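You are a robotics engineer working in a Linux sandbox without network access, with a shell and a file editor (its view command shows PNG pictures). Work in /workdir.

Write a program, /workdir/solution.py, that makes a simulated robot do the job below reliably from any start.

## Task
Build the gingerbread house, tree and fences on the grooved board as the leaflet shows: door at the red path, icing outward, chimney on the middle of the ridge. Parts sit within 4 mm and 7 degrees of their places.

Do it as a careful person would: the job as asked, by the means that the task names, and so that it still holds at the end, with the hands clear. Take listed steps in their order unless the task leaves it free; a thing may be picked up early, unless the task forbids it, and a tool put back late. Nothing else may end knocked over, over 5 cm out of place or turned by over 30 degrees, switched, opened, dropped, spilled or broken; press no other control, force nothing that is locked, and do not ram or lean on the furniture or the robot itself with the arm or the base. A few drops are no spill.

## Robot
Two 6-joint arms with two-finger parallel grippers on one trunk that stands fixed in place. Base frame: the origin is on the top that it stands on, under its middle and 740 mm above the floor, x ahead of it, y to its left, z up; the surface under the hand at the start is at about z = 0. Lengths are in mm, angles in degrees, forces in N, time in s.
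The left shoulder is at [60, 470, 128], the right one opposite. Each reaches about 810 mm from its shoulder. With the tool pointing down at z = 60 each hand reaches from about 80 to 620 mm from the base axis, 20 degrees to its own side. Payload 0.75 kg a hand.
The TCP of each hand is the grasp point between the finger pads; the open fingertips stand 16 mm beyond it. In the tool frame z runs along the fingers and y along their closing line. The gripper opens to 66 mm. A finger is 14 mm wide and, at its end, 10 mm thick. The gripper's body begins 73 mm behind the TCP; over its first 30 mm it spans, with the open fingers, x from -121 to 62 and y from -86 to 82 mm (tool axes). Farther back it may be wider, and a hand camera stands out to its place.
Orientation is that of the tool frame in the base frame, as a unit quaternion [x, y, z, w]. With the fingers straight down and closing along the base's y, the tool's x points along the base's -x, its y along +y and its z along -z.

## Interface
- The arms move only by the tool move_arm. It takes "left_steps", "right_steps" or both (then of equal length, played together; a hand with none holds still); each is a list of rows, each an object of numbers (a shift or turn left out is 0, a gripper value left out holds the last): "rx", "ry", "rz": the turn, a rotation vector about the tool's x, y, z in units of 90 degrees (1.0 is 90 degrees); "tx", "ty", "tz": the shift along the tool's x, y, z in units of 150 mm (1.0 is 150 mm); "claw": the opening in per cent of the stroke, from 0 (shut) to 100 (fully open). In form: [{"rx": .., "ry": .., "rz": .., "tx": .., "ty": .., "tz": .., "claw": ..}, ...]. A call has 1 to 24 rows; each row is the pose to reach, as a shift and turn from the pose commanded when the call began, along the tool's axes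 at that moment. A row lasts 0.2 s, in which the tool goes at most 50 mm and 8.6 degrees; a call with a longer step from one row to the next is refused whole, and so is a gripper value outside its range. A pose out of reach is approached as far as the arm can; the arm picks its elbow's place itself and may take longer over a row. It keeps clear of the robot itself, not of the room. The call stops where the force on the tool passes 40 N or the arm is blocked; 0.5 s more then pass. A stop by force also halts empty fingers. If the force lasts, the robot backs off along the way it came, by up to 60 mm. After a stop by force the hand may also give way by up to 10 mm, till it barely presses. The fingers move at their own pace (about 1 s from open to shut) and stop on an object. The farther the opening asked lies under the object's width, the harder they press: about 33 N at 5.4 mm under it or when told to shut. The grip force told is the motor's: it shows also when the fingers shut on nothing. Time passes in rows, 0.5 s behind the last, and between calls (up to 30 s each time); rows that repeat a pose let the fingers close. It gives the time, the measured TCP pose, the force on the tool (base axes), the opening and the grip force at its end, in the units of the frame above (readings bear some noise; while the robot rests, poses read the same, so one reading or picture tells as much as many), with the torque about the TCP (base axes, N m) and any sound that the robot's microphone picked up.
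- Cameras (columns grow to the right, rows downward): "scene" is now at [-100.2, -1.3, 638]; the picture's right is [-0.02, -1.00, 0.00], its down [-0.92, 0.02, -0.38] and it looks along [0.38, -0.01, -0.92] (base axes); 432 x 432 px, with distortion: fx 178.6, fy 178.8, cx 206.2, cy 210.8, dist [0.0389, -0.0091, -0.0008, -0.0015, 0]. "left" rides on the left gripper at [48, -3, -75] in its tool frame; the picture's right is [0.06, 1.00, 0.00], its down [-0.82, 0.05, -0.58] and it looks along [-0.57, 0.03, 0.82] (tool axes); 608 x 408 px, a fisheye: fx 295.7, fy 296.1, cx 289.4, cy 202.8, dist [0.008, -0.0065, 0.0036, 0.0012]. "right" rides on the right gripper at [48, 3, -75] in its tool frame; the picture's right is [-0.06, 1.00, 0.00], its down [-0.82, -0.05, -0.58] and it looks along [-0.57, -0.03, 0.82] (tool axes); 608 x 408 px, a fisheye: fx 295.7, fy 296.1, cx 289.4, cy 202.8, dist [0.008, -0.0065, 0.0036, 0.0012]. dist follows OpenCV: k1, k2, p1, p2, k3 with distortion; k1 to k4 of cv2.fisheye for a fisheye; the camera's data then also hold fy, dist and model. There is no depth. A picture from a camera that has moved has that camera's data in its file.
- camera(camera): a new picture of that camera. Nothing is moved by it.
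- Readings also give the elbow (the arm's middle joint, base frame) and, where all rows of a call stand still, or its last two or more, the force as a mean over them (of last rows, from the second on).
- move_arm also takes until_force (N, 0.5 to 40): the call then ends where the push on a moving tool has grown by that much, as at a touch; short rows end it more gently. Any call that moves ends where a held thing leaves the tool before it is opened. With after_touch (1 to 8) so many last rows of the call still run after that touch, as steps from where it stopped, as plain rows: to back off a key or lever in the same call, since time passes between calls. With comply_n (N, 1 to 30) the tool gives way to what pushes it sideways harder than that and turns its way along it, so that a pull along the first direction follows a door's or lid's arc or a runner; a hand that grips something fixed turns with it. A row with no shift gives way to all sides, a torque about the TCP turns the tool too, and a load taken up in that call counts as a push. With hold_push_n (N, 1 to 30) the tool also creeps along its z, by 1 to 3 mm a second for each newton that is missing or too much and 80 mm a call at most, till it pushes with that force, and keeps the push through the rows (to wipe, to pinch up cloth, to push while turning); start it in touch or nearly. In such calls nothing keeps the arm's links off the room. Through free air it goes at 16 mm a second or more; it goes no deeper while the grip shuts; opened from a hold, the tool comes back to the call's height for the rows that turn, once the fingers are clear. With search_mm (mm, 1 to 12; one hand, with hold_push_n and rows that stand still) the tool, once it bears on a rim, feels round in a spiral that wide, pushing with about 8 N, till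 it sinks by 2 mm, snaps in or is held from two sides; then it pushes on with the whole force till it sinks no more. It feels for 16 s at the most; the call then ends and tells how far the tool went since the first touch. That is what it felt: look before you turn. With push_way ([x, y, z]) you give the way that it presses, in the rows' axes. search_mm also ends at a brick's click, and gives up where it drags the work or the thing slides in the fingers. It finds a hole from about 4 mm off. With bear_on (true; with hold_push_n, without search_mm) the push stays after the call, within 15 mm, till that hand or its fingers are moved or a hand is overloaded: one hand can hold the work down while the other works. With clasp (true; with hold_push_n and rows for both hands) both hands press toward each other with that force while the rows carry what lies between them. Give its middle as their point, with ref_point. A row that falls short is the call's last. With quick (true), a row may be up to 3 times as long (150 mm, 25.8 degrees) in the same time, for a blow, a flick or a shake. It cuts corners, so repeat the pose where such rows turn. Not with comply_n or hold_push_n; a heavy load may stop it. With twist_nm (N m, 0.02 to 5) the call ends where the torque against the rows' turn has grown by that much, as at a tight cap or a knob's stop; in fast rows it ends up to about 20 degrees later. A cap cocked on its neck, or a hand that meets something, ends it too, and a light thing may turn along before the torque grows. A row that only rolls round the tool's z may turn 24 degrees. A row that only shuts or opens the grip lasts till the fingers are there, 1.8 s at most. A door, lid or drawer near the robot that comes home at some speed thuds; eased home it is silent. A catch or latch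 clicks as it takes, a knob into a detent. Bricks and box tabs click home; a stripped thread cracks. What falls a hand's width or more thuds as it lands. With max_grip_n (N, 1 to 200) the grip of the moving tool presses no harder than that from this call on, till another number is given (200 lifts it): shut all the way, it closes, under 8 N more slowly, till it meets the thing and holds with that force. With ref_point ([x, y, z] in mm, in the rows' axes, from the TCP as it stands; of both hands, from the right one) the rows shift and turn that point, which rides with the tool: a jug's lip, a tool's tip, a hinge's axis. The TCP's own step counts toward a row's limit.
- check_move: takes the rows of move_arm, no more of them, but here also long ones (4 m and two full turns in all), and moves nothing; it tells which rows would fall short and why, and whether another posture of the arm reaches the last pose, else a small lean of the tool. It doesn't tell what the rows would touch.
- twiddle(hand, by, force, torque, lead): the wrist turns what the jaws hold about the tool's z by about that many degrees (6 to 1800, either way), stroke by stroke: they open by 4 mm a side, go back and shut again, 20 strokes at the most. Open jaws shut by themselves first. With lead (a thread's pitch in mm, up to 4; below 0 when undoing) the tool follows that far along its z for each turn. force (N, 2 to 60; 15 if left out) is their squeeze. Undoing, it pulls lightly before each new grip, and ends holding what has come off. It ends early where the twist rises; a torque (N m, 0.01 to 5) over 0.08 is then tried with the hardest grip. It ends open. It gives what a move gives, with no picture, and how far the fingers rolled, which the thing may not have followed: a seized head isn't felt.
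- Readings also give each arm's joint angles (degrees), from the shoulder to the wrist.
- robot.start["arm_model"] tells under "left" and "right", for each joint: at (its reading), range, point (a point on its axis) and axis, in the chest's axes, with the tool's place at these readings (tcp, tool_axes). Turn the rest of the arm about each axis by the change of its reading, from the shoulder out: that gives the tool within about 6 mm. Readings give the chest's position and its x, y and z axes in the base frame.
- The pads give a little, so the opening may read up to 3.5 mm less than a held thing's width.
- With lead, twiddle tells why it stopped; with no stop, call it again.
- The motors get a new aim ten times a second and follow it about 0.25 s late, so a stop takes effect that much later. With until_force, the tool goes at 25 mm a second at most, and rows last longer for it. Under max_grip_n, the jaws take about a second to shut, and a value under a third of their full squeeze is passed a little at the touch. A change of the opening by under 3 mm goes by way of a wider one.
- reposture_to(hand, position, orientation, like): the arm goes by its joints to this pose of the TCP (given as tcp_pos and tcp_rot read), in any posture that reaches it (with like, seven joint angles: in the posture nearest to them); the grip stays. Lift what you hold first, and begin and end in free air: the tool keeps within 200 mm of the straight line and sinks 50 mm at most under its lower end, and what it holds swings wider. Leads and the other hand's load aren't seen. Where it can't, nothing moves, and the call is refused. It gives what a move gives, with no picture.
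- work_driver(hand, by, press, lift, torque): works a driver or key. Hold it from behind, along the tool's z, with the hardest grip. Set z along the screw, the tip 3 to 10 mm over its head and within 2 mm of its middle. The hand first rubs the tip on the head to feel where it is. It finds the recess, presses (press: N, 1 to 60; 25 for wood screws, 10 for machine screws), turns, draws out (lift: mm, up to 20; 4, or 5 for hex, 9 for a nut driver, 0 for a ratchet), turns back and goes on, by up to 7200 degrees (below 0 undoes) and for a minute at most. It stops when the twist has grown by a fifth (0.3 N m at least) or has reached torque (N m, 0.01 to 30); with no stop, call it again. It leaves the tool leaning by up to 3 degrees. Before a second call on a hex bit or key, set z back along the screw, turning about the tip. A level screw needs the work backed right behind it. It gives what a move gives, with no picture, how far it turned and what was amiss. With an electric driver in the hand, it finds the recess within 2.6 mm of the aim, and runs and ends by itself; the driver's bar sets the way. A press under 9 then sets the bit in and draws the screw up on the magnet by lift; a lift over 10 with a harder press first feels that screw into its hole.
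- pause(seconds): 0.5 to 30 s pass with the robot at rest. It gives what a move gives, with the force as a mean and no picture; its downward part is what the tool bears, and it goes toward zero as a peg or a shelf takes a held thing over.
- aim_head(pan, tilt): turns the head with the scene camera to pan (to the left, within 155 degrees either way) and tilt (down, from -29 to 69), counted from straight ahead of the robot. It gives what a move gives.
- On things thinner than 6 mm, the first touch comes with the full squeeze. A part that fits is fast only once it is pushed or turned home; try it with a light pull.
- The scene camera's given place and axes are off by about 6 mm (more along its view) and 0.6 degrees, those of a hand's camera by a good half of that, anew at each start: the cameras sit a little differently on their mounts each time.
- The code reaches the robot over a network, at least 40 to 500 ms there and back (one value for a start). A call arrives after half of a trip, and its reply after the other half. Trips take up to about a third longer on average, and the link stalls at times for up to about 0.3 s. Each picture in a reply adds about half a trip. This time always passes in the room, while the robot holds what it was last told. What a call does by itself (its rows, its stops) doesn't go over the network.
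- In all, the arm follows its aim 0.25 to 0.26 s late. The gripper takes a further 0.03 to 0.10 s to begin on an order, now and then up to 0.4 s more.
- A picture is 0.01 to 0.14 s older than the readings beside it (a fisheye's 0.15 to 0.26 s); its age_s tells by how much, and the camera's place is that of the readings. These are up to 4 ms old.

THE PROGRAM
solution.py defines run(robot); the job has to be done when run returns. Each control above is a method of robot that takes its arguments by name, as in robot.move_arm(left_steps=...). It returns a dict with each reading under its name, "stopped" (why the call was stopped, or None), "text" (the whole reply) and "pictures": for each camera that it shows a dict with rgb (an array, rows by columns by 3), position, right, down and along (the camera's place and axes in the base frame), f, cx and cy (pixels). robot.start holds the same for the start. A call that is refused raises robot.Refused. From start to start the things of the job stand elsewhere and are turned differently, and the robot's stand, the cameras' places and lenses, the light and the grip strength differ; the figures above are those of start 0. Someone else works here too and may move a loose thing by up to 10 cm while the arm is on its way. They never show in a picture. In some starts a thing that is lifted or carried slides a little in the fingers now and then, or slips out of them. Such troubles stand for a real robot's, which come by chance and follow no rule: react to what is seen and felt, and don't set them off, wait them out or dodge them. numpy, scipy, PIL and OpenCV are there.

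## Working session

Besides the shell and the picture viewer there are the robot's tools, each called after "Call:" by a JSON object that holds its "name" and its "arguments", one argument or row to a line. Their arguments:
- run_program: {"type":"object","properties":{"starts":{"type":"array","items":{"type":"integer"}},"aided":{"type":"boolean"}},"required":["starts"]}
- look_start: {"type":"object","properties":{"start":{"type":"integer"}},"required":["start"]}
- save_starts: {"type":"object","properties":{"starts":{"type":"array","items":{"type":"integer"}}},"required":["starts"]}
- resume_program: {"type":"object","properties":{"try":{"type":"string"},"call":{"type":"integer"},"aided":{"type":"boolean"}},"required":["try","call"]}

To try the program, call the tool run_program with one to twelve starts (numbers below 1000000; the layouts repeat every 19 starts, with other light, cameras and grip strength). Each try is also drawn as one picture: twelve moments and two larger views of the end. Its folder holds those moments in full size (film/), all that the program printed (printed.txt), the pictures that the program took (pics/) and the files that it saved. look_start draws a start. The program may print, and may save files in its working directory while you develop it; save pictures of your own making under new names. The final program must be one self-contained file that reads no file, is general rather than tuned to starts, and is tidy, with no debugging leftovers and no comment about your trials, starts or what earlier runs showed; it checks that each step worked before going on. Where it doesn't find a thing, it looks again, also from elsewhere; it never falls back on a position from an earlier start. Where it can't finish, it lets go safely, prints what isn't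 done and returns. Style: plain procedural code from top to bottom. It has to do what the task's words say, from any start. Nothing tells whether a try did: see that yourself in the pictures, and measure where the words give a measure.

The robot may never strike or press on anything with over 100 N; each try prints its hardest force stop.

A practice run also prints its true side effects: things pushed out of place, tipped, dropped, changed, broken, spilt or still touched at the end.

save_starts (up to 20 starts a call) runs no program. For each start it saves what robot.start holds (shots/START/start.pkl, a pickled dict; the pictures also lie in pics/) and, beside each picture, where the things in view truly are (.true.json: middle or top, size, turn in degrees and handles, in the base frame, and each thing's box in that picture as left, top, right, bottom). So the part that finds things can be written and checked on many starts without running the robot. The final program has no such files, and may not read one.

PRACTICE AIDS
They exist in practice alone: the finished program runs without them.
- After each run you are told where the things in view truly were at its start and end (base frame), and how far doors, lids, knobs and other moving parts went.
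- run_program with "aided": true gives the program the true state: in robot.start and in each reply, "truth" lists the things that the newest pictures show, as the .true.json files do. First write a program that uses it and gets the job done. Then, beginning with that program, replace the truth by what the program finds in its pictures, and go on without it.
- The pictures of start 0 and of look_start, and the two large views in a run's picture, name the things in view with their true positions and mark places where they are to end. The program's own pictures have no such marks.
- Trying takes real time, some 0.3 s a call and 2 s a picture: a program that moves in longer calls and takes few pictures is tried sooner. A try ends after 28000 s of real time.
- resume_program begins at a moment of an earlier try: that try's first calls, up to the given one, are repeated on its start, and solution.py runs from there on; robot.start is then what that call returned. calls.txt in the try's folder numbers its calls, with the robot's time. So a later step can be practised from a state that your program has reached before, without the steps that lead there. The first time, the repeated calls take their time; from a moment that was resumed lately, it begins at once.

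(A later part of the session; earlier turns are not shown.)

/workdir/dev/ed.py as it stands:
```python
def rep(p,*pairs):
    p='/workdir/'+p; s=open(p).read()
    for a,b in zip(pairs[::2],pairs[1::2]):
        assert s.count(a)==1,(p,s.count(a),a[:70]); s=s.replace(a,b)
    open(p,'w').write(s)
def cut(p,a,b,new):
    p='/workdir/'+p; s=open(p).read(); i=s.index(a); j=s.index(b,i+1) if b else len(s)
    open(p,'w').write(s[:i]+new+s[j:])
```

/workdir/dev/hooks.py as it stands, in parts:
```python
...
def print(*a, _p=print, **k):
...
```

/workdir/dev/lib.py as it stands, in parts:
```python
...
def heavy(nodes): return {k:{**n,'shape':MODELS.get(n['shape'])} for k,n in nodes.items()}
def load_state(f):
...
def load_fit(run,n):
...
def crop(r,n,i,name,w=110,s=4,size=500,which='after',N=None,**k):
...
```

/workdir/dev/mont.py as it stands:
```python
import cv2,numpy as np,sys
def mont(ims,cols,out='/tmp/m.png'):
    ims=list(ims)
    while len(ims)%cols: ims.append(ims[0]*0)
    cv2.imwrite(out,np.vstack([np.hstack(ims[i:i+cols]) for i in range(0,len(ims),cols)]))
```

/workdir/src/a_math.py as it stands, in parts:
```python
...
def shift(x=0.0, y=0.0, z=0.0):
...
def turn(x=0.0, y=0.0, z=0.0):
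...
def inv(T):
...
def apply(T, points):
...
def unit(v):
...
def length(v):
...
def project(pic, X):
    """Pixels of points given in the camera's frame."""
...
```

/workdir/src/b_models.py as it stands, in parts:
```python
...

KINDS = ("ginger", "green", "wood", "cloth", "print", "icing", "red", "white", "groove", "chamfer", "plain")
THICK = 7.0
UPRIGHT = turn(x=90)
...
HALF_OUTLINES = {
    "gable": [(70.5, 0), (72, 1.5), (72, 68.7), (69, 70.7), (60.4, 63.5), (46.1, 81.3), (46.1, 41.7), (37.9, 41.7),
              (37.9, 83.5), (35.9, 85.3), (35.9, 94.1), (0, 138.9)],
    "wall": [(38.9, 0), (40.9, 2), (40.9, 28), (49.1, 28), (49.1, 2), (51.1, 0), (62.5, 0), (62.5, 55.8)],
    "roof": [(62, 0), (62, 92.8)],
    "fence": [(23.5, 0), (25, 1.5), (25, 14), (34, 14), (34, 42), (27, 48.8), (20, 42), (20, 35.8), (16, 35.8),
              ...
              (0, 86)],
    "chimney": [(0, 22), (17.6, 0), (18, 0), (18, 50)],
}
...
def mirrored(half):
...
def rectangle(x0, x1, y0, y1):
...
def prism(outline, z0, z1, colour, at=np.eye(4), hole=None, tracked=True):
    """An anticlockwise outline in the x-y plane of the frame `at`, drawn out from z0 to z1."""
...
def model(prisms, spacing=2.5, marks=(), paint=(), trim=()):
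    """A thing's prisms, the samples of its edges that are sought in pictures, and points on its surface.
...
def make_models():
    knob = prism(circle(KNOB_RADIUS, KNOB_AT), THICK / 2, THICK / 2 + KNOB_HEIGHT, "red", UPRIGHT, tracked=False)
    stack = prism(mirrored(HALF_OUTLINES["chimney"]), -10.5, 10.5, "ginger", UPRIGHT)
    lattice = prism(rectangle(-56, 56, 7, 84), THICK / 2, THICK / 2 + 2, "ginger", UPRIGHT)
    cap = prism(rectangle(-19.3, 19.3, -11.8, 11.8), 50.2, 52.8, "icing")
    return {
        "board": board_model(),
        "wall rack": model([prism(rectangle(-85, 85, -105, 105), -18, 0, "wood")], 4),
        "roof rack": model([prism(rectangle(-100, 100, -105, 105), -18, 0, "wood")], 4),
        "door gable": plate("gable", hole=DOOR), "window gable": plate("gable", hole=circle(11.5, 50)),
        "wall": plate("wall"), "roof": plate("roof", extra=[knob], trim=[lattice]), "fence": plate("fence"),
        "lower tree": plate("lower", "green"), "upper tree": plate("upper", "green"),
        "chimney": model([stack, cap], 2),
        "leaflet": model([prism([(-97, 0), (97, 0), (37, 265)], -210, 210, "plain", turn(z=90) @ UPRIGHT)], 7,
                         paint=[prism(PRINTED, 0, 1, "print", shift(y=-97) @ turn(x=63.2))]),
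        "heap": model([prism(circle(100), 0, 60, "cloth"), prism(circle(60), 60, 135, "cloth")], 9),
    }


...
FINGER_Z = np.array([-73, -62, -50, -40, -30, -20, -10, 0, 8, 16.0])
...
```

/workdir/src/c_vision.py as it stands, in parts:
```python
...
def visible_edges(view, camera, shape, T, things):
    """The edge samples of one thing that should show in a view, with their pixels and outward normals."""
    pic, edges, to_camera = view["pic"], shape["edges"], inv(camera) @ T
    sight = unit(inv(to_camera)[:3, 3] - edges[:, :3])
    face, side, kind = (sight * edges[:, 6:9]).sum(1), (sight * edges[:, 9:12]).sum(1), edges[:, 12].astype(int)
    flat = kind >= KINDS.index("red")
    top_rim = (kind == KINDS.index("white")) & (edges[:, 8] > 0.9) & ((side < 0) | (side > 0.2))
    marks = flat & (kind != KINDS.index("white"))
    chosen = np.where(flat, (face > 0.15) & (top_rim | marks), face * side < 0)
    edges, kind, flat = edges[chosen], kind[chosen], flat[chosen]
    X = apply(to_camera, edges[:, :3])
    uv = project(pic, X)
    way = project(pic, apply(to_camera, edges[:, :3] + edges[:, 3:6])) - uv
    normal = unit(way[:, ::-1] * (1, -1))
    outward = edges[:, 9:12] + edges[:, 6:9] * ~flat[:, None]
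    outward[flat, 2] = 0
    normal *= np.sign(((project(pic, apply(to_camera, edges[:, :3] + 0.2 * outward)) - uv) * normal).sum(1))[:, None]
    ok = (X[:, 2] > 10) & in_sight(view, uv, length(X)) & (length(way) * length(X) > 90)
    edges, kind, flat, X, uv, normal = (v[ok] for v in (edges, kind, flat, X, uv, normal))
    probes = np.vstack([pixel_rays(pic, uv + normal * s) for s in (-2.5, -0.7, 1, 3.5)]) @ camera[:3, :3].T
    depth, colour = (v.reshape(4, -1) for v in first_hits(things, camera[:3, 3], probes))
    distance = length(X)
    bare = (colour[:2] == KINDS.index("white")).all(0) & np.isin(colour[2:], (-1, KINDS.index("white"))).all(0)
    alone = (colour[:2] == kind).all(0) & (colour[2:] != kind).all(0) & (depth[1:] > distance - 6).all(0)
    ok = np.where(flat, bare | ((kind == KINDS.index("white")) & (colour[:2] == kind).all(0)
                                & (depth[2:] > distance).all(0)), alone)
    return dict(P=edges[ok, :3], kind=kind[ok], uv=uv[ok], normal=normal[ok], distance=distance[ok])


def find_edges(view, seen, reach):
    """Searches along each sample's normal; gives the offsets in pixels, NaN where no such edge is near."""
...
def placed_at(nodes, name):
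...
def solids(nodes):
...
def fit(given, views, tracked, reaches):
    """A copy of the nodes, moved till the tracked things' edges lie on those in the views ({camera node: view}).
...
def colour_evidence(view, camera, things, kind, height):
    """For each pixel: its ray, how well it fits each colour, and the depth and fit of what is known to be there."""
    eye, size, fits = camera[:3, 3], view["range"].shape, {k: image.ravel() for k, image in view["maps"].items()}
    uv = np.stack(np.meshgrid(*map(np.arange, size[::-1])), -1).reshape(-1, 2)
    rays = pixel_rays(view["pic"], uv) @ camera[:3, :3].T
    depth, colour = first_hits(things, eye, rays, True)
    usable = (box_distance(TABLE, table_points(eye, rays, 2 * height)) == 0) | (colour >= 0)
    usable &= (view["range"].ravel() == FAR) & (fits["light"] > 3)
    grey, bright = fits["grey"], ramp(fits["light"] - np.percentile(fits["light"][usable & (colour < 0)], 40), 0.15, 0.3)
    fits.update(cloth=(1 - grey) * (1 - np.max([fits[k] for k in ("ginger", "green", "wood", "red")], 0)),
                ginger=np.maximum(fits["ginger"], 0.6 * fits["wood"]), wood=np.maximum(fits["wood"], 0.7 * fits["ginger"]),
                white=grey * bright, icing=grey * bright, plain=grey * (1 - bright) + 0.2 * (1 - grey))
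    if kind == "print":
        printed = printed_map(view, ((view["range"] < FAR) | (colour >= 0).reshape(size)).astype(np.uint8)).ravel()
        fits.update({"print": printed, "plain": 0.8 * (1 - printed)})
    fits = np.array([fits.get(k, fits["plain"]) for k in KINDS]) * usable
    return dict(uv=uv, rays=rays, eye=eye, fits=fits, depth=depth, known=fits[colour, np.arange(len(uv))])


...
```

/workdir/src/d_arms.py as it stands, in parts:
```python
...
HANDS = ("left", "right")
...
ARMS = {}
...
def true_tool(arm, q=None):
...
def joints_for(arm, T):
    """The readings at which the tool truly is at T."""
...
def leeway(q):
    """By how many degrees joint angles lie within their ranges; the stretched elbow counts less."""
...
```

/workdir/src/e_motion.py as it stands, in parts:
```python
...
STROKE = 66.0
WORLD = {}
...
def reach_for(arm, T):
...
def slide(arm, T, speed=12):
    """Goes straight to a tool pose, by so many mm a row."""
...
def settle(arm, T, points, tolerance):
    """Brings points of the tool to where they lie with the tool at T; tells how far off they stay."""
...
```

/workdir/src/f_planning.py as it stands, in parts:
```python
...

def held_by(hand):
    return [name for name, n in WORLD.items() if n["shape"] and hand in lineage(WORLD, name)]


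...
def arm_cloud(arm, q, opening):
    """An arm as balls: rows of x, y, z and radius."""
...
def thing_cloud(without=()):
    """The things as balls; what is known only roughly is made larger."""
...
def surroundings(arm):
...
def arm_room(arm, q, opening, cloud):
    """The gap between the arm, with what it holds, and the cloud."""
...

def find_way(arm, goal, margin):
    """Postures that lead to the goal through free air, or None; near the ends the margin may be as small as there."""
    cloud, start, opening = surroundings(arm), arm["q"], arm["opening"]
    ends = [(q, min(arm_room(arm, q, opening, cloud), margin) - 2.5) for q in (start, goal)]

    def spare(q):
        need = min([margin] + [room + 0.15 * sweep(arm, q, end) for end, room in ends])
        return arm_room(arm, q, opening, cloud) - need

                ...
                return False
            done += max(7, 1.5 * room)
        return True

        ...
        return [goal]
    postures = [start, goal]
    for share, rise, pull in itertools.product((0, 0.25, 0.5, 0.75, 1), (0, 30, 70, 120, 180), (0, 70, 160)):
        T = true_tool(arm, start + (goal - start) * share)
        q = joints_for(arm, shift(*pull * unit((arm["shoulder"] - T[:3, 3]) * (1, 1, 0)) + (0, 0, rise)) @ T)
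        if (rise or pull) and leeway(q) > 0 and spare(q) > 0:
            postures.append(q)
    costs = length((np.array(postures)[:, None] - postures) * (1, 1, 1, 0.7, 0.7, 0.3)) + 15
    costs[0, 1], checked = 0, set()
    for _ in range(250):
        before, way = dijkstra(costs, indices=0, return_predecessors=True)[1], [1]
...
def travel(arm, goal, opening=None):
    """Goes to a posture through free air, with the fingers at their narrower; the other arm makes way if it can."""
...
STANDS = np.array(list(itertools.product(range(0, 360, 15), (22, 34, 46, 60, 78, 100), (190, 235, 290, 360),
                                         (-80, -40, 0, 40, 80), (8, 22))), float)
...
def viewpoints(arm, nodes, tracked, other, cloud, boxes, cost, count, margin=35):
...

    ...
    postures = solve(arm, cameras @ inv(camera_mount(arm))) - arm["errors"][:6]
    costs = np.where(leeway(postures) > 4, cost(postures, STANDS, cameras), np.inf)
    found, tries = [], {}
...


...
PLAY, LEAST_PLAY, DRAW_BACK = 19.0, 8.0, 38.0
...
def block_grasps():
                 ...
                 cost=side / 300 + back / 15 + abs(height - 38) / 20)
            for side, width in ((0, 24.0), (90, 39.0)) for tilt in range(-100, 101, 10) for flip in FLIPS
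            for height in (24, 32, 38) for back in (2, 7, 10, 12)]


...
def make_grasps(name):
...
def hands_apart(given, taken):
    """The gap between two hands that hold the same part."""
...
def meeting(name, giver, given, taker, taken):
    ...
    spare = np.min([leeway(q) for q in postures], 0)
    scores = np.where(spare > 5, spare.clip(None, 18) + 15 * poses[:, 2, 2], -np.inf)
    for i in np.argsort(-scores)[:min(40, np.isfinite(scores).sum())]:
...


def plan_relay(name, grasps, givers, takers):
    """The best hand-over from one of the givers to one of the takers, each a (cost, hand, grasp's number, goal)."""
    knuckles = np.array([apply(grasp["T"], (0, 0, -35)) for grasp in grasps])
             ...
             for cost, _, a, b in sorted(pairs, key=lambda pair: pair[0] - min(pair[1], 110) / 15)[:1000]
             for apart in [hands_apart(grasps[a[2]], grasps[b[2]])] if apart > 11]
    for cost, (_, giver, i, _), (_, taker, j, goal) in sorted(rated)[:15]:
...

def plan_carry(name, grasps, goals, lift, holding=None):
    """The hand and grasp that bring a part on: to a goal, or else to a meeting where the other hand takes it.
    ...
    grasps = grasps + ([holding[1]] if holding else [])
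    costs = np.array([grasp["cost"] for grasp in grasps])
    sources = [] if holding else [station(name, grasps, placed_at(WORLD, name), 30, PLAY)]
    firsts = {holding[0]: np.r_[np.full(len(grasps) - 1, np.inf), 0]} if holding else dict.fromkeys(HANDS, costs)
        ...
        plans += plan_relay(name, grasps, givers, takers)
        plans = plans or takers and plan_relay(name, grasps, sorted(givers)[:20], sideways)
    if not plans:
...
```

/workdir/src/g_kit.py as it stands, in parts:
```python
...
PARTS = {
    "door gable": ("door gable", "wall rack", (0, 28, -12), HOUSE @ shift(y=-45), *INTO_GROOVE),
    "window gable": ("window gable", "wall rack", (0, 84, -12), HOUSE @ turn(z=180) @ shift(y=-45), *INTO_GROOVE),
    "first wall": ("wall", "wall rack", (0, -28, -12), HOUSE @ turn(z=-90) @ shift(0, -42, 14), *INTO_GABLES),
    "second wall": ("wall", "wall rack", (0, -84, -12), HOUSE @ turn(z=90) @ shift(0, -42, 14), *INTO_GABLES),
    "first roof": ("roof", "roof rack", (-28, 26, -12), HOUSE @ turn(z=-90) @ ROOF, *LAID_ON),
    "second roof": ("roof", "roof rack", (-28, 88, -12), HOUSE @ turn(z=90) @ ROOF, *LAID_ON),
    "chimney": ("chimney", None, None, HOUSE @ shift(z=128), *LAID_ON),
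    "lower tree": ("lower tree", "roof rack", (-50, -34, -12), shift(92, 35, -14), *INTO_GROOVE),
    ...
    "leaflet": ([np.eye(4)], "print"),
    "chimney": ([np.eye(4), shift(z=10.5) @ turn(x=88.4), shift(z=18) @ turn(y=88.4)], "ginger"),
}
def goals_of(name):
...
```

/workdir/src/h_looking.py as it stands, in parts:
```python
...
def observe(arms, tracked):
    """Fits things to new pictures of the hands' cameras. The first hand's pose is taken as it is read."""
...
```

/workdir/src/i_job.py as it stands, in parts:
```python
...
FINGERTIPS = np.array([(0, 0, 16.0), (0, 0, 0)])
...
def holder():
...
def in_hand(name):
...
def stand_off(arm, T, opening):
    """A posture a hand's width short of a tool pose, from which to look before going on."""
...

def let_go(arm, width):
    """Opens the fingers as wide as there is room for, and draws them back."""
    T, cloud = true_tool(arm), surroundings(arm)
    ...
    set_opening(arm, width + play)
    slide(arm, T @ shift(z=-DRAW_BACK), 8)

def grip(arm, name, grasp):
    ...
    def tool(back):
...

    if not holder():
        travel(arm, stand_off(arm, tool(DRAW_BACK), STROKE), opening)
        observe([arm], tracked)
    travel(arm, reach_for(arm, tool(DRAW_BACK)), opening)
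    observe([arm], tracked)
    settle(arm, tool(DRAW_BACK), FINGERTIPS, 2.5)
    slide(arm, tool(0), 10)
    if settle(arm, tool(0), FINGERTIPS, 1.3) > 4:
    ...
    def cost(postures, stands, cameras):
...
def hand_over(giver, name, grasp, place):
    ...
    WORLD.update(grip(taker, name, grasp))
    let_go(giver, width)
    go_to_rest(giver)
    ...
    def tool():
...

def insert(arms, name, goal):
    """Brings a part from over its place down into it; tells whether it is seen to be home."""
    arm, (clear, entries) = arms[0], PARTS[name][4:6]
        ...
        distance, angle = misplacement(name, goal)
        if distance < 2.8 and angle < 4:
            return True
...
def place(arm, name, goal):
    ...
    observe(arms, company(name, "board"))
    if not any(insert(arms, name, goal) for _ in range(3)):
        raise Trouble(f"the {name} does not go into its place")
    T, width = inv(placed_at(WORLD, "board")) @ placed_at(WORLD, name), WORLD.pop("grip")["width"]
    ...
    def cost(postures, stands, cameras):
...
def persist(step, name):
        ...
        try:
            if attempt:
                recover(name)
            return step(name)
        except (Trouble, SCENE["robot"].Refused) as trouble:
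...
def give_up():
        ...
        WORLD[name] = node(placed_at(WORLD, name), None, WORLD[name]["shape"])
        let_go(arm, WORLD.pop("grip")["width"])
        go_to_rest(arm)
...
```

View /tmp/m.png

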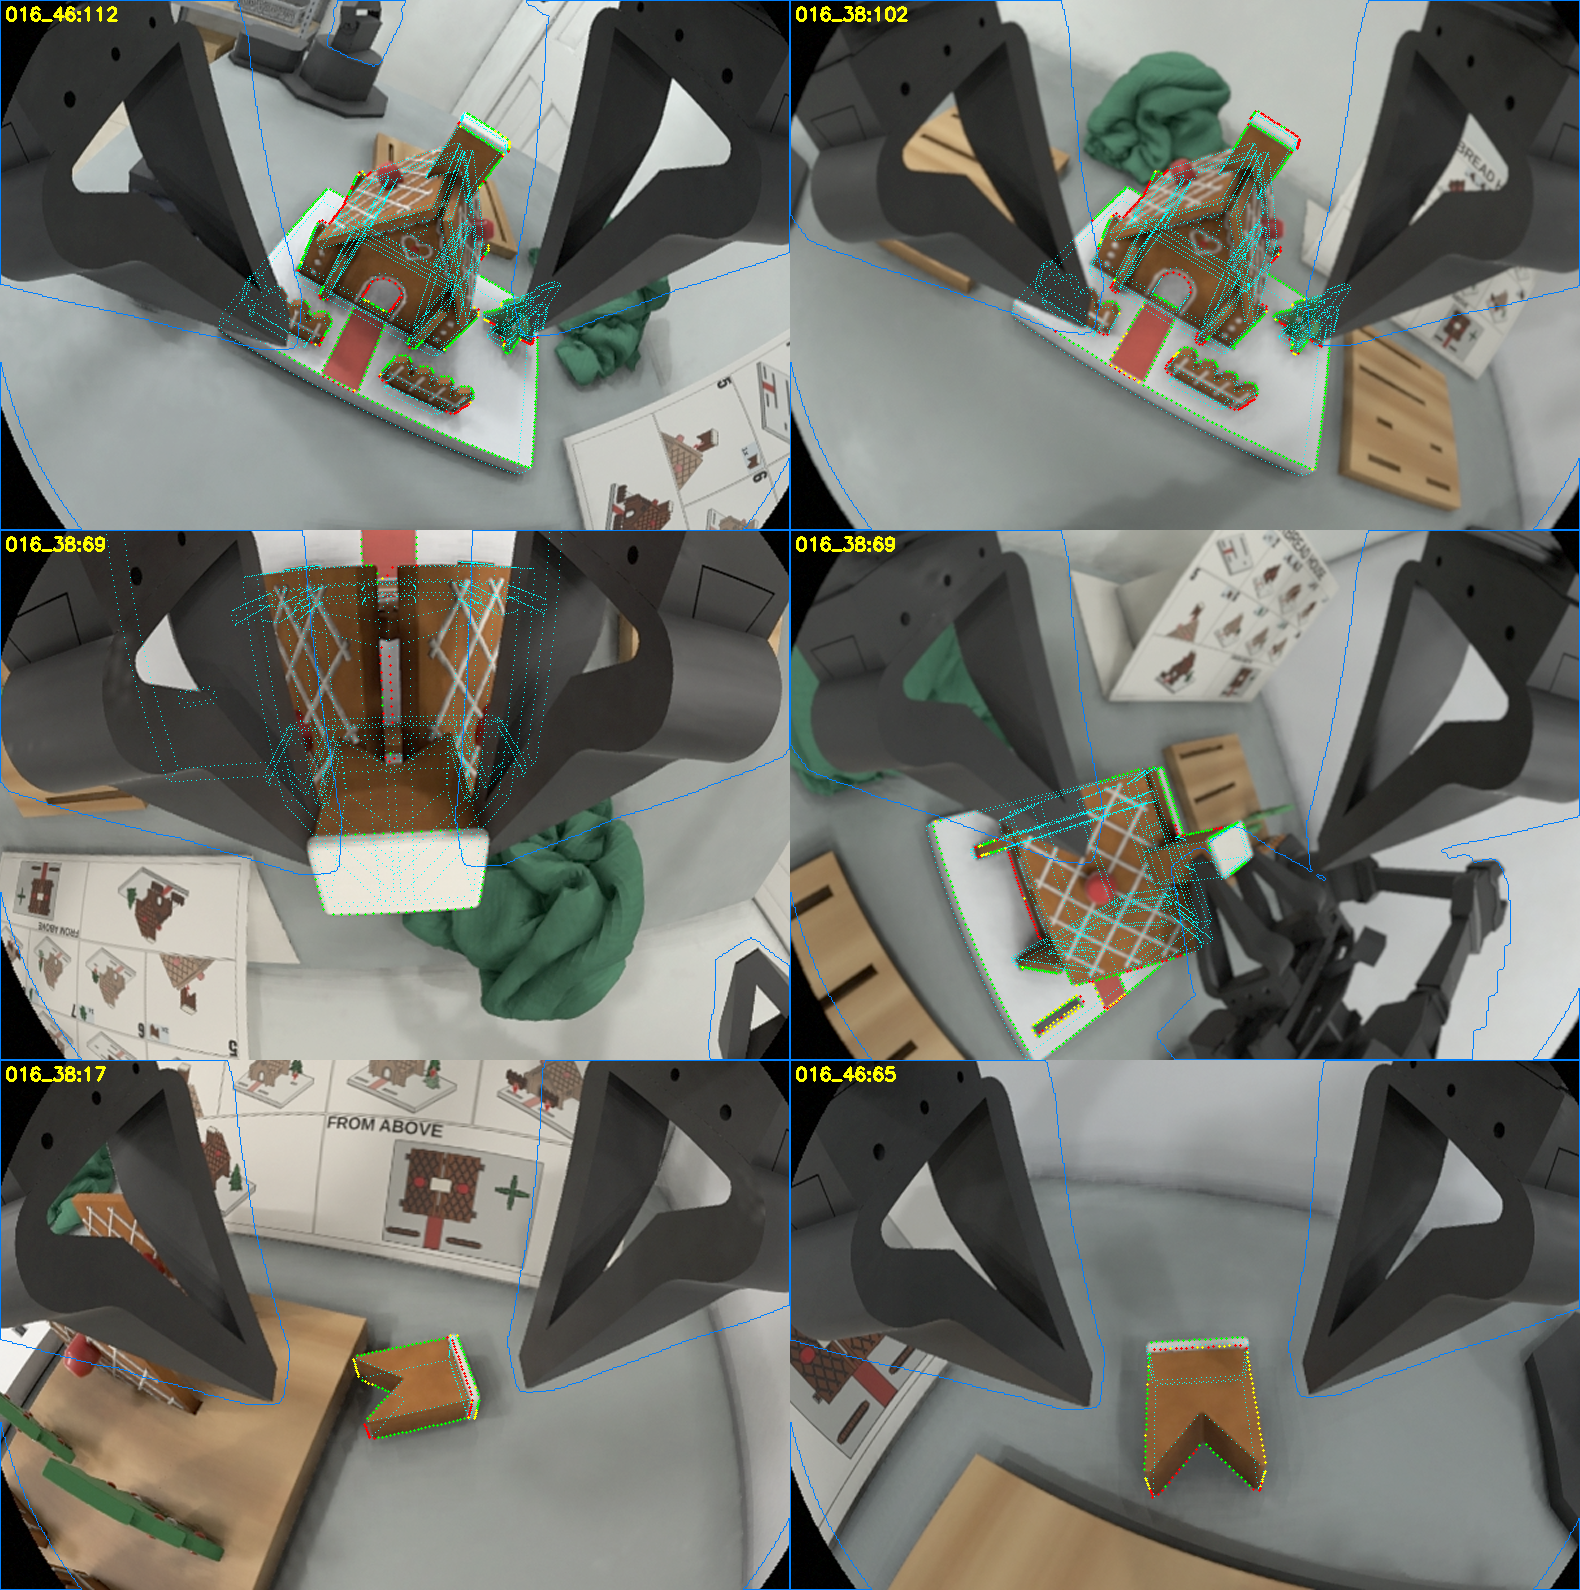

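```bash
cd /workdir && grep -hE "misplacement (first roof|second roof|chimney)" runs/016*/log.txt | sed -e 's/.*misplacement//' | awk 'NR<=0 || 1' | uniq | head -0; for s in 38 46 51; do grep -A1 -E "let_go" runs/016_start$s/log.txt >/dev/null; grep -B1 -E "\] let_go" runs/016_start$s/log.txt | grep misplacement | sed -e 's/.*misplacement//' -e 's/  */ /g' | tr '\n' ';'; echo; done; grep -h "> 0.0 reads" runs/016*/log.txt | awk '{print $NF}' | sort -n | uniq -c | tr '\n' ' '; echo; sed -n '/\[213 t533/,/recover/p' runs/016_start43/log.txt | cut -c1-200 | head; sed -n '/\[335 t8/,/\[356/p' runs/016_start46/log.txt | cut -c1-200
```

```text
 door gable 0.8 mm 0.4 deg [ 0.4 -0.6 0.1 -0.2 0.3 -0.2]; window gable 0.9 mm 0.3 deg [-0.1 -0.5 -0.5 0.2 -0. -0.2]; first wall 1.3 mm 0.4 deg [-1. 0.2 -0.7 0.3 -0.2 0. ]; second wall 0.4 mm 0.2 deg [-0.2 0.1 -0.3 0. -0. -0.2]; first roof 0.7 mm 0.1 deg [-0.3 -0.5 0.5 -0.1 0. 0. ]; second roof 1.3 mm 0.6 deg [-0.2 -0.6 0.8 0.6 0. 0.1]; chimney 2.4 mm 1.5 deg [ 0.3 -2.5 1.5 -1.4 0.4 0.2]; lower tree 0.8 mm 1.4 deg [ 1.6 0.4 -0.2 0.1 -1.4 -0.1]; upper tree 0.6 mm 1.3 deg [ 0.6 0.7 0. 0.3 -1.3 0.2]; first fence 0.6 mm 0.8 deg [-0.3 0.5 0.5 0.1 0.8 -0.1]; second fence 1.4 mm 0.4 deg [-1.2 0.7 0.6 0.2 0.3 -0.3];
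 door gable 0.4 mm 0.1 deg [ 0.4 0.2 0.1 0.1 0. -0.1]; window gable 0.3 mm 0.2 deg [-0.3 0.1 0.1 -0.1 0. -0.2]; first wall 0.6 mm 0.2 deg [ 0.4 0.5 0. 0.2 0.1 -0.1]; second wall 0.8 mm 0.8 deg [-0.1 -0.8 -0.2 -0.1 0.7 0. ]; first roof 1.2 mm 0.2 deg [-0.4 1.1 0.6 0.1 0.2 -0.1]; second roof 1.3 mm 0.4 deg [ 1.3 -0.8 0.4 0. -0.4 -0.2]; chimney 1.7 mm 0.3 deg [ 0.3 1.2 1.1 -0. -0.3 -0.2]; lower tree 1.4 mm 0.4 deg [ 1.4 -0.8 0.3 -0.3 -0.2 -0.1]; upper tree 1.8 mm 0.6 deg [ 0.1 -1.8 1.2 -0.5 -0.4 -0. ]; first fence 1.0 mm 0.9 deg [ 0.7 -0.2 0. -0.1 0.9 -0.2]; second fence 0.3 mm 0.6 deg [ 0.5 0.2 -0. 0. -0.6 0.1];
 door gable 0.5 mm 0.3 deg [-0. 0.5 0.3 0.2 0.2 0. ]; window gable 0.3 mm 0.6 deg [ 0.4 -0.1 -0.3 -0.2 -0.3 -0.5]; first wall 1.3 mm 0.5 deg [ 0.7 0.9 0.2 0.1 0.4 -0.1]; second wall 1.9 mm 0.4 deg [ 0. -0.5 -1.8 0.2 -0.3 -0.2]; first roof 1.0 mm 0.4 deg [-1. -0.1 0.6 0. 0.3 0.3]; second roof 1.8 mm 0.5 deg [ 1.4 -0.8 0.8 -0.5 0.2 0. ]; chimney 1.9 mm 0.9 deg [ 1. -0.4 1.7 -0.7 -0.5 0.5]; lower tree 0.8 mm 0.2 deg [ 0.5 -0.4 0.5 -0.1 0.2 -0.1]; upper tree 2.5 mm 0.4 deg [ 0.5 -1.6 2.1 -0.3 -0.2 -0. ]; first fence 0.9 mm 1.0 deg [ 0.2 0. 0.9 -0. -0.9 -0.5]; second fence 0.5 mm 0.2 deg [-0. 0.3 0.5 0.1 0.1 0.1];
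      1 5.6       6 5.7       1 5.8       1 5.9       3 6.1       4 6.2       6 6.3       5 6.4       3 6.5       2 6.6       1 6.7       1 17.0       1 17.1       2 17.3       2 17.4       1 20.8       1 22.8       2 35.9       1 36.1 
[213 t533 c160]   plan_carry second wall -> left cost 2.8 relay tcp [10.6  0.  52.5] z [ 0.  0. -1.]
[213 t533 c160] hand_over left second wall
[215 t543 c160] check_grip left second wall
[215 t543 c160]   viewpoints right left -> [(2.84, 7.5), (2.81, 8.6), (2.99, 8.0)]
[218 t548 c161]   fit#43 OK x1 r+l sewa 159/160 | left[ 1.  -1.6 -0.4 -0.   0.1  0.1] grip[ 0.5  0.  -1.4 -0.  -0.3  0.1]
[219 t550 c161]   set_opening right -> 26.0 reads 26.0
[219 t550 c173] TROUBLE in hand_over left second wall : there is no free way for the right arm
[219 t550 c173] PRINT there is no free way for the right arm travel < grip < hand_over < carry_on < carry_on < build_in < persist
[219 t550 c173] recover second wall
```

```bash
cd /workdir && cat > /tmp/b.py <<'EOF'
exec(open('/workdir/dev/lib.py').read())
import re
F=[]
for r in ('016_start38','016_start46','016_start51','016_start43','015_start2','015_start22'):
    L=[l for l in open(f'runs/{r}/log.txt') if re.search(r'fit#\d+ OK x\d+ \S+ ch ',l)]
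    for l in L[:5]: F.append(load_fit('runs/'+r,int(re.search(r'fit#(\d+)',l)[1])))
print(len(F))
def mk(p):
    w,d,h,n,ft,cw,cd,z0,z1=p
    stack=prism(mirrored([(0,n),(w-ft,0),(w,0),(w,h)]),-d,d,'ginger',UPRIGHT); cap=prism(rectangle(-cw,cw,-cd,cd),z0,z1,'icing')
    return model([stack,cap],2)
def score(p,show=False):
    m=mk(p); tot=[]
    for d in F:
        N=dict(d['after']); N['chimney']=dict(N['chimney'],shape=m)
        for k in N:
            if k=='chimney spot': N[k]=dict(N[k],sigma=np.array([3,3,3,1,1,2]))
        N=fit(N,d['views'],['chimney'],(2.5,1.5)); s=0;c=0
        for cam,v in d['views'].items():
            se=visible_edges(v,placed_at(N,cam),m,placed_at(N,'chimney'),solids(N))
            if len(se['P']): o=np.nan_to_num(find_edges(v,se,2.5),nan=9); s+=(1/(1+(o/.6)**2)).sum(); c+=len(o)
        tot.append((s,c))
    tot=np.array(tot)
    if show: print((tot[:,0]/tot[:,1]).round(2))
    return tot[:,0].sum()/tot[:,1].sum()
p=np.array([18,10.5,50,22,.4,19.3,11.8,50.2,52.8]); best=score(p,1); print(best)
for step in (.6,.3):
  for rep in range(2):
    for i in range(9):
        for sg in (1,-1):
            q=p.copy(); q[i]+=sg*step
            if q[4]<.05: continue
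            s=score(q)
            if s>best: best,p=s,q; break
    print(p,best,flush=True)
score(p,1)
EOF
OMP_NUM_THREADS=1 timeout 560 python3 /tmp/b.py
```

```text
27
[0.72 0.61 0.77 0.64 0.82 0.61 0.62 0.7  0.6  0.59 0.66 0.66 0.59 0.67 0.57 0.82 0.83 0.85 0.92 0.77 0.58 0.61 0.83 0.88 0.74 0.83 0.66]
0.7035874753044934
[18.  11.1 49.4 22.6  0.4 19.3 11.8 49.6 53.4] 0.7474595572917399
[18.  11.1 48.8 22.6  0.4 19.3 11.8 50.2 52.8] 0.7644271514775738
[18.  10.8 48.8 22.3  0.4 19.  11.8 49.9 52.8] 0.7825795789771117
[18.  10.8 48.5 22.   0.7 19.  11.8 49.6 52.5] 0.7913443999287216
[0.83 0.77 0.82 0.69 0.89 0.72 0.82 0.83 0.73 0.6  0.86 0.78 0.81 0.69 0.57 0.78 0.79 0.91 0.92 0.92 0.68 0.8  0.91 0.93 0.86 0.87 0.8 ]
```

```bash
cd /workdir && cat > /tmp/c.py <<'EOF'
exec(open('/workdir/dev/lib.py').read())
load_state('runs/016_start43/state0213.pkl'); name='second wall'
hold=('left',dict(T=inv(in_hand(name)),width=7,cost=0,least=.5))
p=plan_carry(name,make_grasps('wall'),[placed_at(WORLD,'board')@g for g in goals_of(name)],96,hold)
print(p['taken'],p['meeting'],hands_apart(p['grasp'],p['taken']))
d=pickle.load(open('runs/016_start43/fit043.pkl','rb')); WORLD.update(heavy(d['after']))
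for h in HANDS: ARMS[h]['q']=joints_for(ARMS[h],d['before'][h]['T'])
a=ARMS['right']; a['opening']=26; o=ARMS['left']
g=reach_for(a,placed_at(WORLD,name)@p['taken']['T']@shift(z=-38))
print(a['q'],g,o['q'])
print([arm_room(a,q,26,c) for q in (a['q'],g) for c in (thing_cloud(),arm_cloud(o,o['q'],o['opening']))])
for m in (22,11,5): t=time.time(); print(m,find_way(a,g,m),time.time()-t)
for b in (38,60,90,120,160): q=joints_for(a,placed_at(WORLD,name)@p['taken']['T']@shift(z=-b)); print(b,q,leeway(q),arm_room(a,q,26,surroundings(a)))
print([round(arm_room(a,q,26,surroundings(a))) for q in np.linspace(a['q'],g,15)])
EOF
OMP_NUM_THREADS=1 python3 /tmp/c.py
```

```text
{'T': array([[  0.  ,   0.  ,   1.  , -26.  ],
       [  0.  ,   1.  ,   0.  ,   0.  ],
       [ -1.  ,   0.  ,   0.  ,   5.41],
       [  0.  ,   0.  ,   0.  ,   1.  ]]), 'width': 7.0, 'cost': np.float64(0.45)} [[  0.    -1.     0.   310.  ]
 [  0.87   0.     0.5   76.05]
 [ -0.5    0.     0.87 305.84]
 [  0.     0.     0.     1.  ]] 28.004274928121866
[ 78.99   9.47  62.41 -20.8   62.82  77.8 ] [ 52.56   8.72  75.45  43.72  49.31 -50.78] [ 45.12   2.32  69.31  22.01  86.99 140.6 ]
[np.float64(57.374227539032155), np.float64(59.67496067512654), np.float64(9.499995833181288), np.float64(54.742952695963254)]
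22 None 5.396064758300781
11 None 6.486809492111206
5 [array([ 50.28,   1.51,  60.87,  36.98,  67.49, -36.44]), array([ 52.56,   8.72,  75.45,  43.72,  49.31, -50.78])] 2.806550979614258
38 [ 52.56   8.72  75.45  43.72  49.31 -50.78] 18.655622384832803 9.499995833181288
60 [ 50.85   5.88  77.14  44.24  51.32 -51.34] 19.660893585751513 12.103707879680684
90 [ 48.29   2.27  78.88  44.94  54.43 -51.97] 21.212988167731506 38.68460895058905
120 [ 45.45  -1.01  80.    45.68  57.93 -52.49] 22.967024461835774 65.0
160 [ 41.16  -4.83  80.56  46.87  63.22 -53.11] 25.422122428431454 65.0
[51, 50, 48, 44, 40, 34, 27, 20, 13, 7, 1, 0, 0, 0, 9]
```

```bash
cd /workdir && cat > /tmp/e.py <<'EOF'
exec(open('/workdir/dev/ed.py').read())
rep('src/b_models.py','(17.6, 0), (18, 0), (18, 50)]','(17.4, 0), (18, 0), (18, 48.7)]','-10.5, 10.5, "ginger"','-10.8, 10.8, "ginger"',
'rectangle(-19.3, 19.3, -11.8, 11.8), 50.2, 52.8','rectangle(-19, 19, -11.8, 11.8), 49.2, 52.6',
'"chamfer", "plain")','"chamfer", "plain", "iced")',
'rectangle(-56, 56, 7, 84), THICK / 2, THICK / 2 + 2, "ginger"','rectangle(-57, 57, 5, 87), THICK / 2, THICK / 2 + 2.3, "iced"')
rep('src/c_vision.py','''    alone = (colour[:2] == kind).all(0) & (colour[2:] != kind).all(0) & (depth[1:] > distance - 6).all(0)
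''','''    beyond = np.where(colour[2:] == KINDS.index("iced"), KINDS.index("ginger"), colour[2:])
    alone = (colour[:2] == kind).all(0) & (beyond != kind).all(0) & (depth[1:] > distance - 6).all(0)
''','white=grey * bright, icing=grey * bright, plain','white=grey * bright, icing=grey * bright, iced=fits["ginger"],\n                plain')
rep('src/g_kit.py','HOUSE @ shift(z=128)','HOUSE @ shift(z=129.4)','shift(z=10.5) @ turn(x=88.4), shift(z=18) @ turn(y=88.4)','shift(z=10.8) @ turn(x=88.8), shift(z=18) @ turn(y=88.8)')
rep('src/f_planning.py','''def held_by(hand):''','''DICE = dict(source=np.random.default_rng(0), spread=0.0)


def whim(count):
    """Random extra costs, so that what is tried after a trouble differs from what has failed."""
    return DICE["spread"] * DICE["source"].random(count)


def held_by(hand):''',
'''    postures = [start, goal]
    for share, rise, pull in itertools.product((0, 0.25, 0.5, 0.75, 1), (0, 30, 70, 120, 180), (0, 70, 160)):
        T = true_tool(arm, start + (goal - start) * share)
        q = joints_for(arm, shift(*pull * unit((arm["shoulder"] - T[:3, 3]) * (1, 1, 0)) + (0, 0, rise)) @ T)
        if (rise or pull) and leeway(q) > 0 and spare(q) > 0:
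            postures.append(q)
''','''    postures = [start, goal] + [q for q in detours(arm, start, goal, margin < 15) if leeway(q) > 0 and spare(q) > 0]
''','for _ in range(250):','for _ in range(400):',
'''def find_way(arm, goal, margin):''','''def detours(arm, start, goal, at_random):
    """Postures that a way may lead through: back from its ends, over its line, toward the shoulder, and anywhere."""
    for end, back in itertools.product((start, goal), (50, 110)):
        yield joints_for(arm, true_tool(arm, end) @ shift(z=-back))
    for share, rise, pull in itertools.product((0, 0.25, 0.5, 0.75, 1), (0, 30, 70, 120, 180), (0, 70, 160)):
        T = true_tool(arm, start + (goal - start) * share)
        if rise or pull:
            yield joints_for(arm, shift(*pull * unit((arm["shoulder"] - T[:3, 3]) * (1, 1, 0)) + (0, 0, rise)) @ T)
    for share in np.linspace(0, 1, 60 * at_random):
        yield start + (goal - start) * share + DICE["source"].normal(0, 15, 6)


def find_way(arm, goal, margin):''',
'cost(postures, STANDS, cameras), np.inf)','cost(postures, STANDS, cameras) + 4 * whim(len(STANDS)), np.inf)',
'spare.clip(None, 18) + 15 * poses[:, 2, 2], -np.inf)','spare.clip(None, 18) + 15 * poses[:, 2, 2] + 8 * whim(len(poses)), -np.inf)',
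'def plan_relay(name, grasps, givers, takers):','def plan_relay(name, grasps, givers, takers, least):','if apart > 11]','if apart > least]',
'''    costs = np.array([grasp["cost"] for grasp in grasps])
''','''    costs, least = np.array([grasp["cost"] for grasp in grasps]) + whim(len(grasps)), 6 if holding else 11
''','plan_relay(name, grasps, givers, takers)\n','plan_relay(name, grasps, givers, takers, least)\n','[:20], sideways)','[:20], sideways, least)')
rep('src/i_job.py','''        try:
            if attempt:
''','''        DICE["spread"] = 0.4 * attempt
        try:
            if attempt:
''','''def insert(arms, name, goal):
    """Brings a part from over its place down into it; tells whether it is seen to be home."""''','''def insert(arms, name, goal, tolerance):
    """Brings a part from over its place down into it; tells whether it is seen to be home."""''',
'if distance < 2.8 and angle < 4:','if distance < tolerance and angle < 4:',
'''    if not any(insert(arms, name, goal) for _ in range(3)):
''','''    tolerances = (2.8,) * 3 if PARTS[name][5][-1] else (1.6, 2, 2.4, 2.8)  # slots guide a part; one laid on stays as it is
    if not any(insert(arms, name, goal, tolerance) for tolerance in tolerances):
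''')
EOF
python3 /tmp/e.py; OMP_NUM_THREADS=1 python3 /tmp/c.py 2>&1 | grep -A0 -E '^(22|11|5) '; cat > /tmp/b.py <<'EOF'
exec(open('/workdir/dev/lib.py').read())
for r,n in (('016_start46',112),('016_start38',102),('016_start38',69),('016_start51',64)):
    d=load_fit('runs/'+r,n); b=fit(d['after'],d['views'],d['tracked'],(2,1.5)); print(' '.join('%s %d/%d'%(k[:2]+k.split()[-1][:2],b[k]['matched'],b[k]['shown']) for k in d['tracked']))
mont([crop('runs/016_start38',69,1,'first wall',w=55,s=6),crop('runs/016_start46',112,0,'first roof',w=55,s=6),crop('runs/016_start38',83,0,'upper tree',w=90,s=4),crop('runs/016_start38',83,1,'upper tree',w=55,s=6),crop('runs/016_start51',91,0,'upper tree',w=90,s=4),crop('runs/016_start46',23,0,'door gable',w=130,s=3)],3)
EOF
rm -f /tmp/m.png; python3 /tmp/b.py
```

```text
22 None 8.322978496551514
11 None 20.059346675872803
5 [array([53.09,  2.73, 59.65, 15.57, 60.48, 29.23]), array([ 52.56,   8.72,  75.45,  43.72,  49.31, -50.78])] 2.9581167697906494
bobo 170/178 chch 57/59 doga 55/84 wiga 14/20 fiwa 6/9 sewa 10/11 firo 0/0 sero 0/0 lotr 16/29 uptr 13/15 fife 20/26 sefe 38/52
bobo 158/173 chch 49/50 doga 43/68 wiga 9/15 fiwa 2/9 sewa 4/12 firo 0/0 sero 0/0 lotr 18/25 uptr 11/15 fife 8/11 sefe 33/54
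chch 74/87 bobo 141/163 doga 22/23 wiga 33/39 fiwa 0/28 sewa 0/0 firo 38/61 sero 23/25
sero 40/40 bobo 180/185 doga 26/27 wiga 44/51 fiwa 7/15 sewa 8/18 firo 61/63
```

View /tmp/m.png

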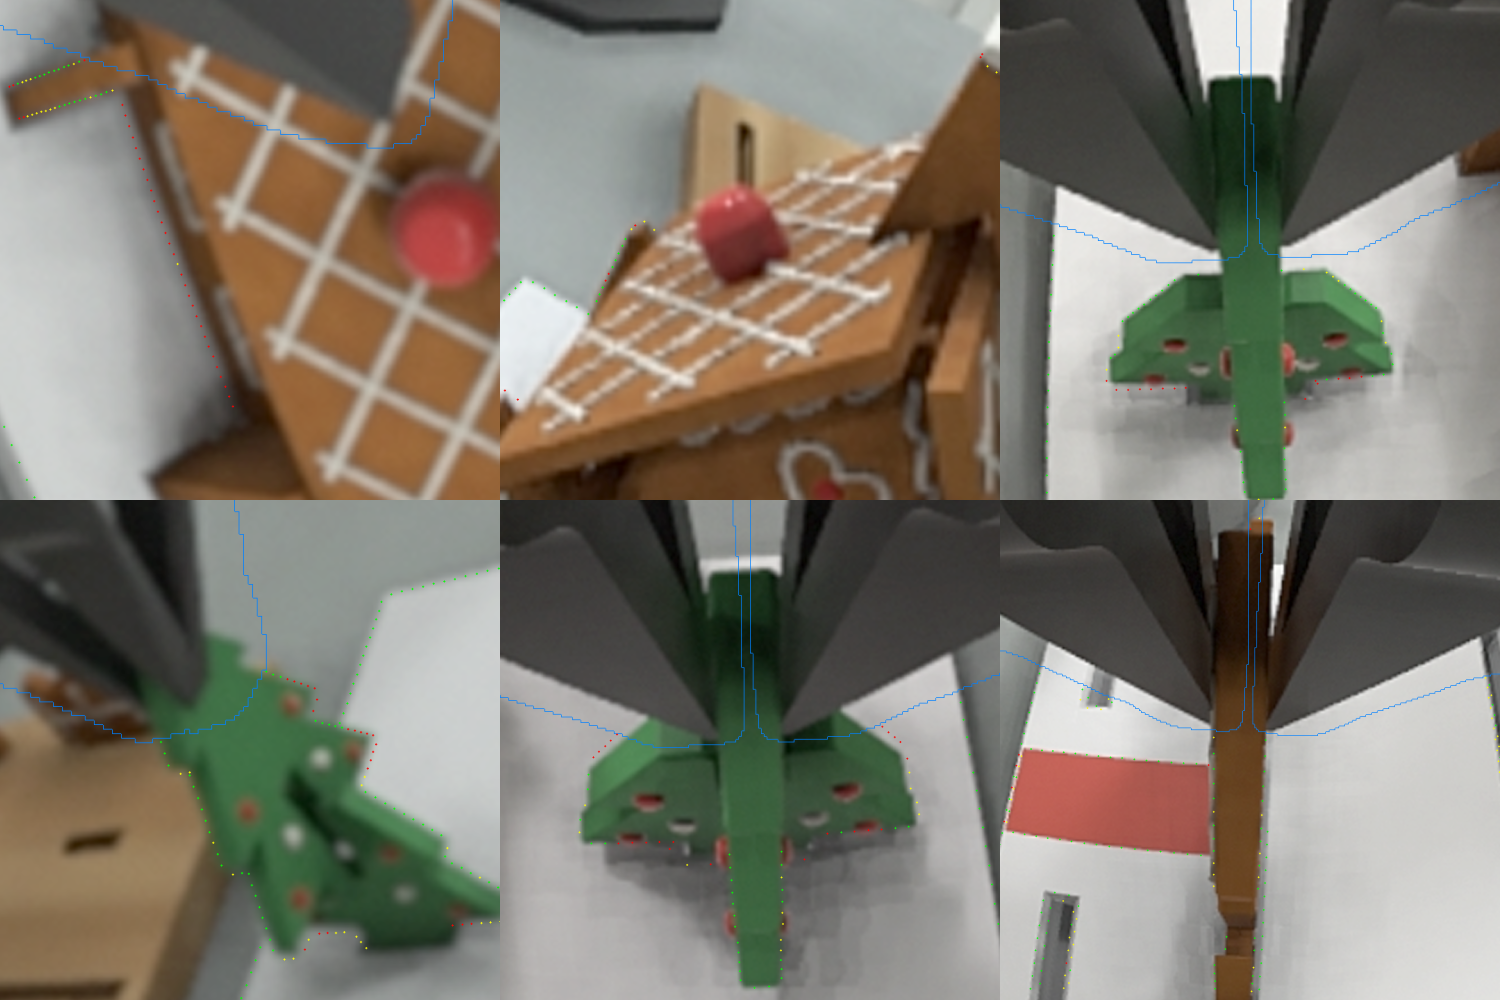

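```bash
cd /workdir && cat > /tmp/e.py <<'EOF'
exec(open('/workdir/dev/ed.py').read())
rep('src/i_job.py','''def let_go(arm, width):''','''def draw_back(name, T):
    """How far a hand at T must draw back for its fingertips to be clear of a part."""
    P = apply(inv(T) @ placed_at(WORLD, name), WORLD[name]["shape"]["points"])
    return max(DRAW_BACK, FINGER_Z[-1] + 8 - P[abs(P[:, 0]) < 8, 2].min(initial=0))


def let_go(arm, name, width):''','slide(arm, T @ shift(z=-DRAW_BACK), 8)','slide(arm, T @ shift(z=-draw_back(name, T)), 8)',
'''    if not holder():
        travel(arm, stand_off(arm, tool(DRAW_BACK), STROKE), opening)
        observe([arm], tracked)
    travel(arm, reach_for(arm, tool(DRAW_BACK)), opening)
    observe([arm], tracked)
    settle(arm, tool(DRAW_BACK), FINGERTIPS, 2.5)
''','''    clear = draw_back(name, tool(0))
    if not holder():
        travel(arm, stand_off(arm, tool(clear), STROKE), opening)
        observe([arm], tracked)
    travel(arm, reach_for(arm, tool(clear)), opening)
    observe([arm], tracked)
    settle(arm, tool(clear), FINGERTIPS, 2.5)
''','let_go(giver, width)','let_go(giver, name, width)','    let_go(arm, width)\n','    let_go(arm, name, width)\n','let_go(arm, WORLD.pop','let_go(arm, name, WORLD.pop')
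rep('src/f_planning.py','for side, width in ((0, 24.0), (90, 39.0))','for side, width in ((0, 23.6), (90, 38.0))')
EOF
python3 /tmp/e.py; sed -i 's/shift(z=-38))/shift(z=-draw_back(name,placed_at(WORLD,name)@p["taken"]["T"])))/' /tmp/c.py; OMP_NUM_THREADS=1 python3 /tmp/c.py 2>&1 | grep -E '^(22|11|5) '
cat > /tmp/b.py <<'EOF'
exec(open('/workdir/dev/lib.py').read())
import collections
R=collections.defaultdict(list); H={'lower tree':'lower','upper tree':'upper','fence':'fence','wall':'wall','door gable':'gable','window gable':'gable','roof':'roof'}
for r in ('016_start38','016_start46','016_start51','015_start2'):
    for f in sorted(glob.glob(f'runs/{r}/fit*.pkl'))[12:]:
        d=load_fit('runs/'+r,int(f[-7:-4])); N=d['after']; k=d['tracked'][0]
        if k not in PARTS or k=='chimney': continue
        m=H[PARTS[k][0]]; O=np.array(HALF_OUTLINES[m],float); O=np.vstack([(0,O[0,1]) if O[0,0] and m not in('upper',) else (0,O[0,1]),O,(0,O[-1,1])])
        for cam,v in d['views'].items():
            se=visible_edges(v,placed_at(N,cam),N[k]['shape'],placed_at(N,k),solids(N))
            if len(se['P'])<20: continue
            o=find_edges(v,se,3); C=inv(placed_at(N,cam))@placed_at(N,k)
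            for P,oo,uv,nn in zip(se['P'],o,se['uv'],se['normal']):
                if abs(abs(P[1])-3.5)>.01: continue
                p=np.array([abs(P[0]),P[2]]); a,b=O[:-1],O[1:]; t=(((p-a)*(b-a)).sum(1)/(((b-a)**2).sum(1)+1e-9)).clip(0,1); D=length(a+t[:,None]*(b-a)-p); i=D.argmin()
                if D[i]>.1: continue
                w=unit(b[i]-a[i]); n3=np.array([w[1]*np.sign(P[0]),0,-w[0]]); g=(project(v['pic'],apply(C,P+n3))-uv)@nn
                if abs(g)>.6: R[m,i,tuple(a[i].tolist()),tuple(b[i].tolist())].append((oo/g,t[i]))
for k in sorted(R):
    x=np.array(R[k]); ok=np.isfinite(x[:,0])
    if ok.sum()>25: print(k[0],k[2],k[3],len(x),'%.0f%%'%(100*ok.mean()),' '.join('%.2f'%np.median(x[ok&m,0]) if (ok&m).any() else '-' for m in (x[:,1]<=.5,x[:,1]>.5)))
EOF
python3 /tmp/b.py
```

```text
22 [array([ 56.07,  -3.66,  72.51,  26.41,  65.14, -14.91]), array([ 50.81,   5.82,  77.18,  44.25,  51.37, -51.35])] 1.611480712890625
11 [array([ 56.07,  -3.66,  72.51,  26.41,  65.14, -14.91]), array([ 50.81,   5.82,  77.18,  44.25,  51.37, -51.35])] 2.2551629543304443
5 [array([64.11, -2.37, 68.38, 11.23, 68.44, 14.9 ]), array([ 50.81,   5.82,  77.18,  44.25,  51.37, -51.35])] 1.9582512378692627
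fence (0.0, 0.0) (23.5, 0.0) 147 97% -0.07 -0.09
fence (25.0, 1.5) (25.0, 14.0) 49 96% -0.22 -0.29
fence (34.0, 14.0) (34.0, 42.0) 238 64% -0.15 -0.11
gable (0.0, 0.0) (70.5, 0.0) 1032 100% -0.09 -0.07
gable (72.0, 1.5) (72.0, 68.7) 863 100% -0.15 -0.08
gable (72.0, 68.7) (69.0, 70.7) 66 100% -0.22 -
gable (69.0, 70.7) (60.4, 63.5) 72 100% -0.26 -0.07
gable (60.4, 63.5) (46.1, 81.3) 385 96% 0.07 0.08
gable (46.1, 81.3) (46.1, 41.7) 222 99% -0.25 -0.17
gable (37.9, 41.7) (37.9, 83.5) 292 95% -0.28 -0.19
gable (35.9, 85.3) (35.9, 94.1) 98 89% -0.11 -0.15
gable (35.9, 94.1) (0.0, 138.9) 645 90% -0.16 -0.12
lower (0.0, 0.0) (10.5, 0.0) 84 100% -0.11 -0.11
lower (12.0, 1.5) (12.0, 22.0) 175 98% -0.30 -0.22
lower (12.0, 22.0) (32.0, 22.0) 241 71% -0.13 -0.22
lower (32.0, 22.0) (17.0, 46.0) 297 91% -0.35 -0.24
lower (26.0, 46.0) (12.0, 70.2) 88 94% -0.08 0.01
roof (0.0, 0.0) (62.0, 0.0) 1703 93% -0.00 -0.01
roof (62.0, 0.0) (62.0, 92.8) 3718 97% -0.05 -0.04
roof (62.0, 92.8) (0.0, 92.8) 1341 98% -0.08 -0.04
upper (4.1, 30.7) (4.1, 2.0) 64 100% -0.25 -0.20
upper (12.0, 8.0) (32.0, 8.0) 130 71% -0.18 -0.33
upper (32.0, 8.0) (17.0, 32.0) 263 87% -0.15 -0.22
upper (26.0, 32.0) (12.0, 56.2) 262 85% -0.10 -0.20
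upper (18.0, 56.2) (0.0, 86.0) 105 96% -0.08 -0.08
wall (0.0, 0.0) (38.9, 0.0) 607 91% -0.08 -0.09
wall (40.9, 2.0) (40.9, 28.0) 138 71% -0.15 -0.09
wall (49.1, 28.0) (49.1, 2.0) 135 100% -0.52 -0.48
wall (51.1, 0.0) (62.5, 0.0) 127 83% -0.15 -0.15
wall (62.5, 0.0) (62.5, 55.8) 1281 99% -0.07 -0.05
wall (62.5, 55.8) (0.0, 55.8) 498 97% -0.10 -0.15
```

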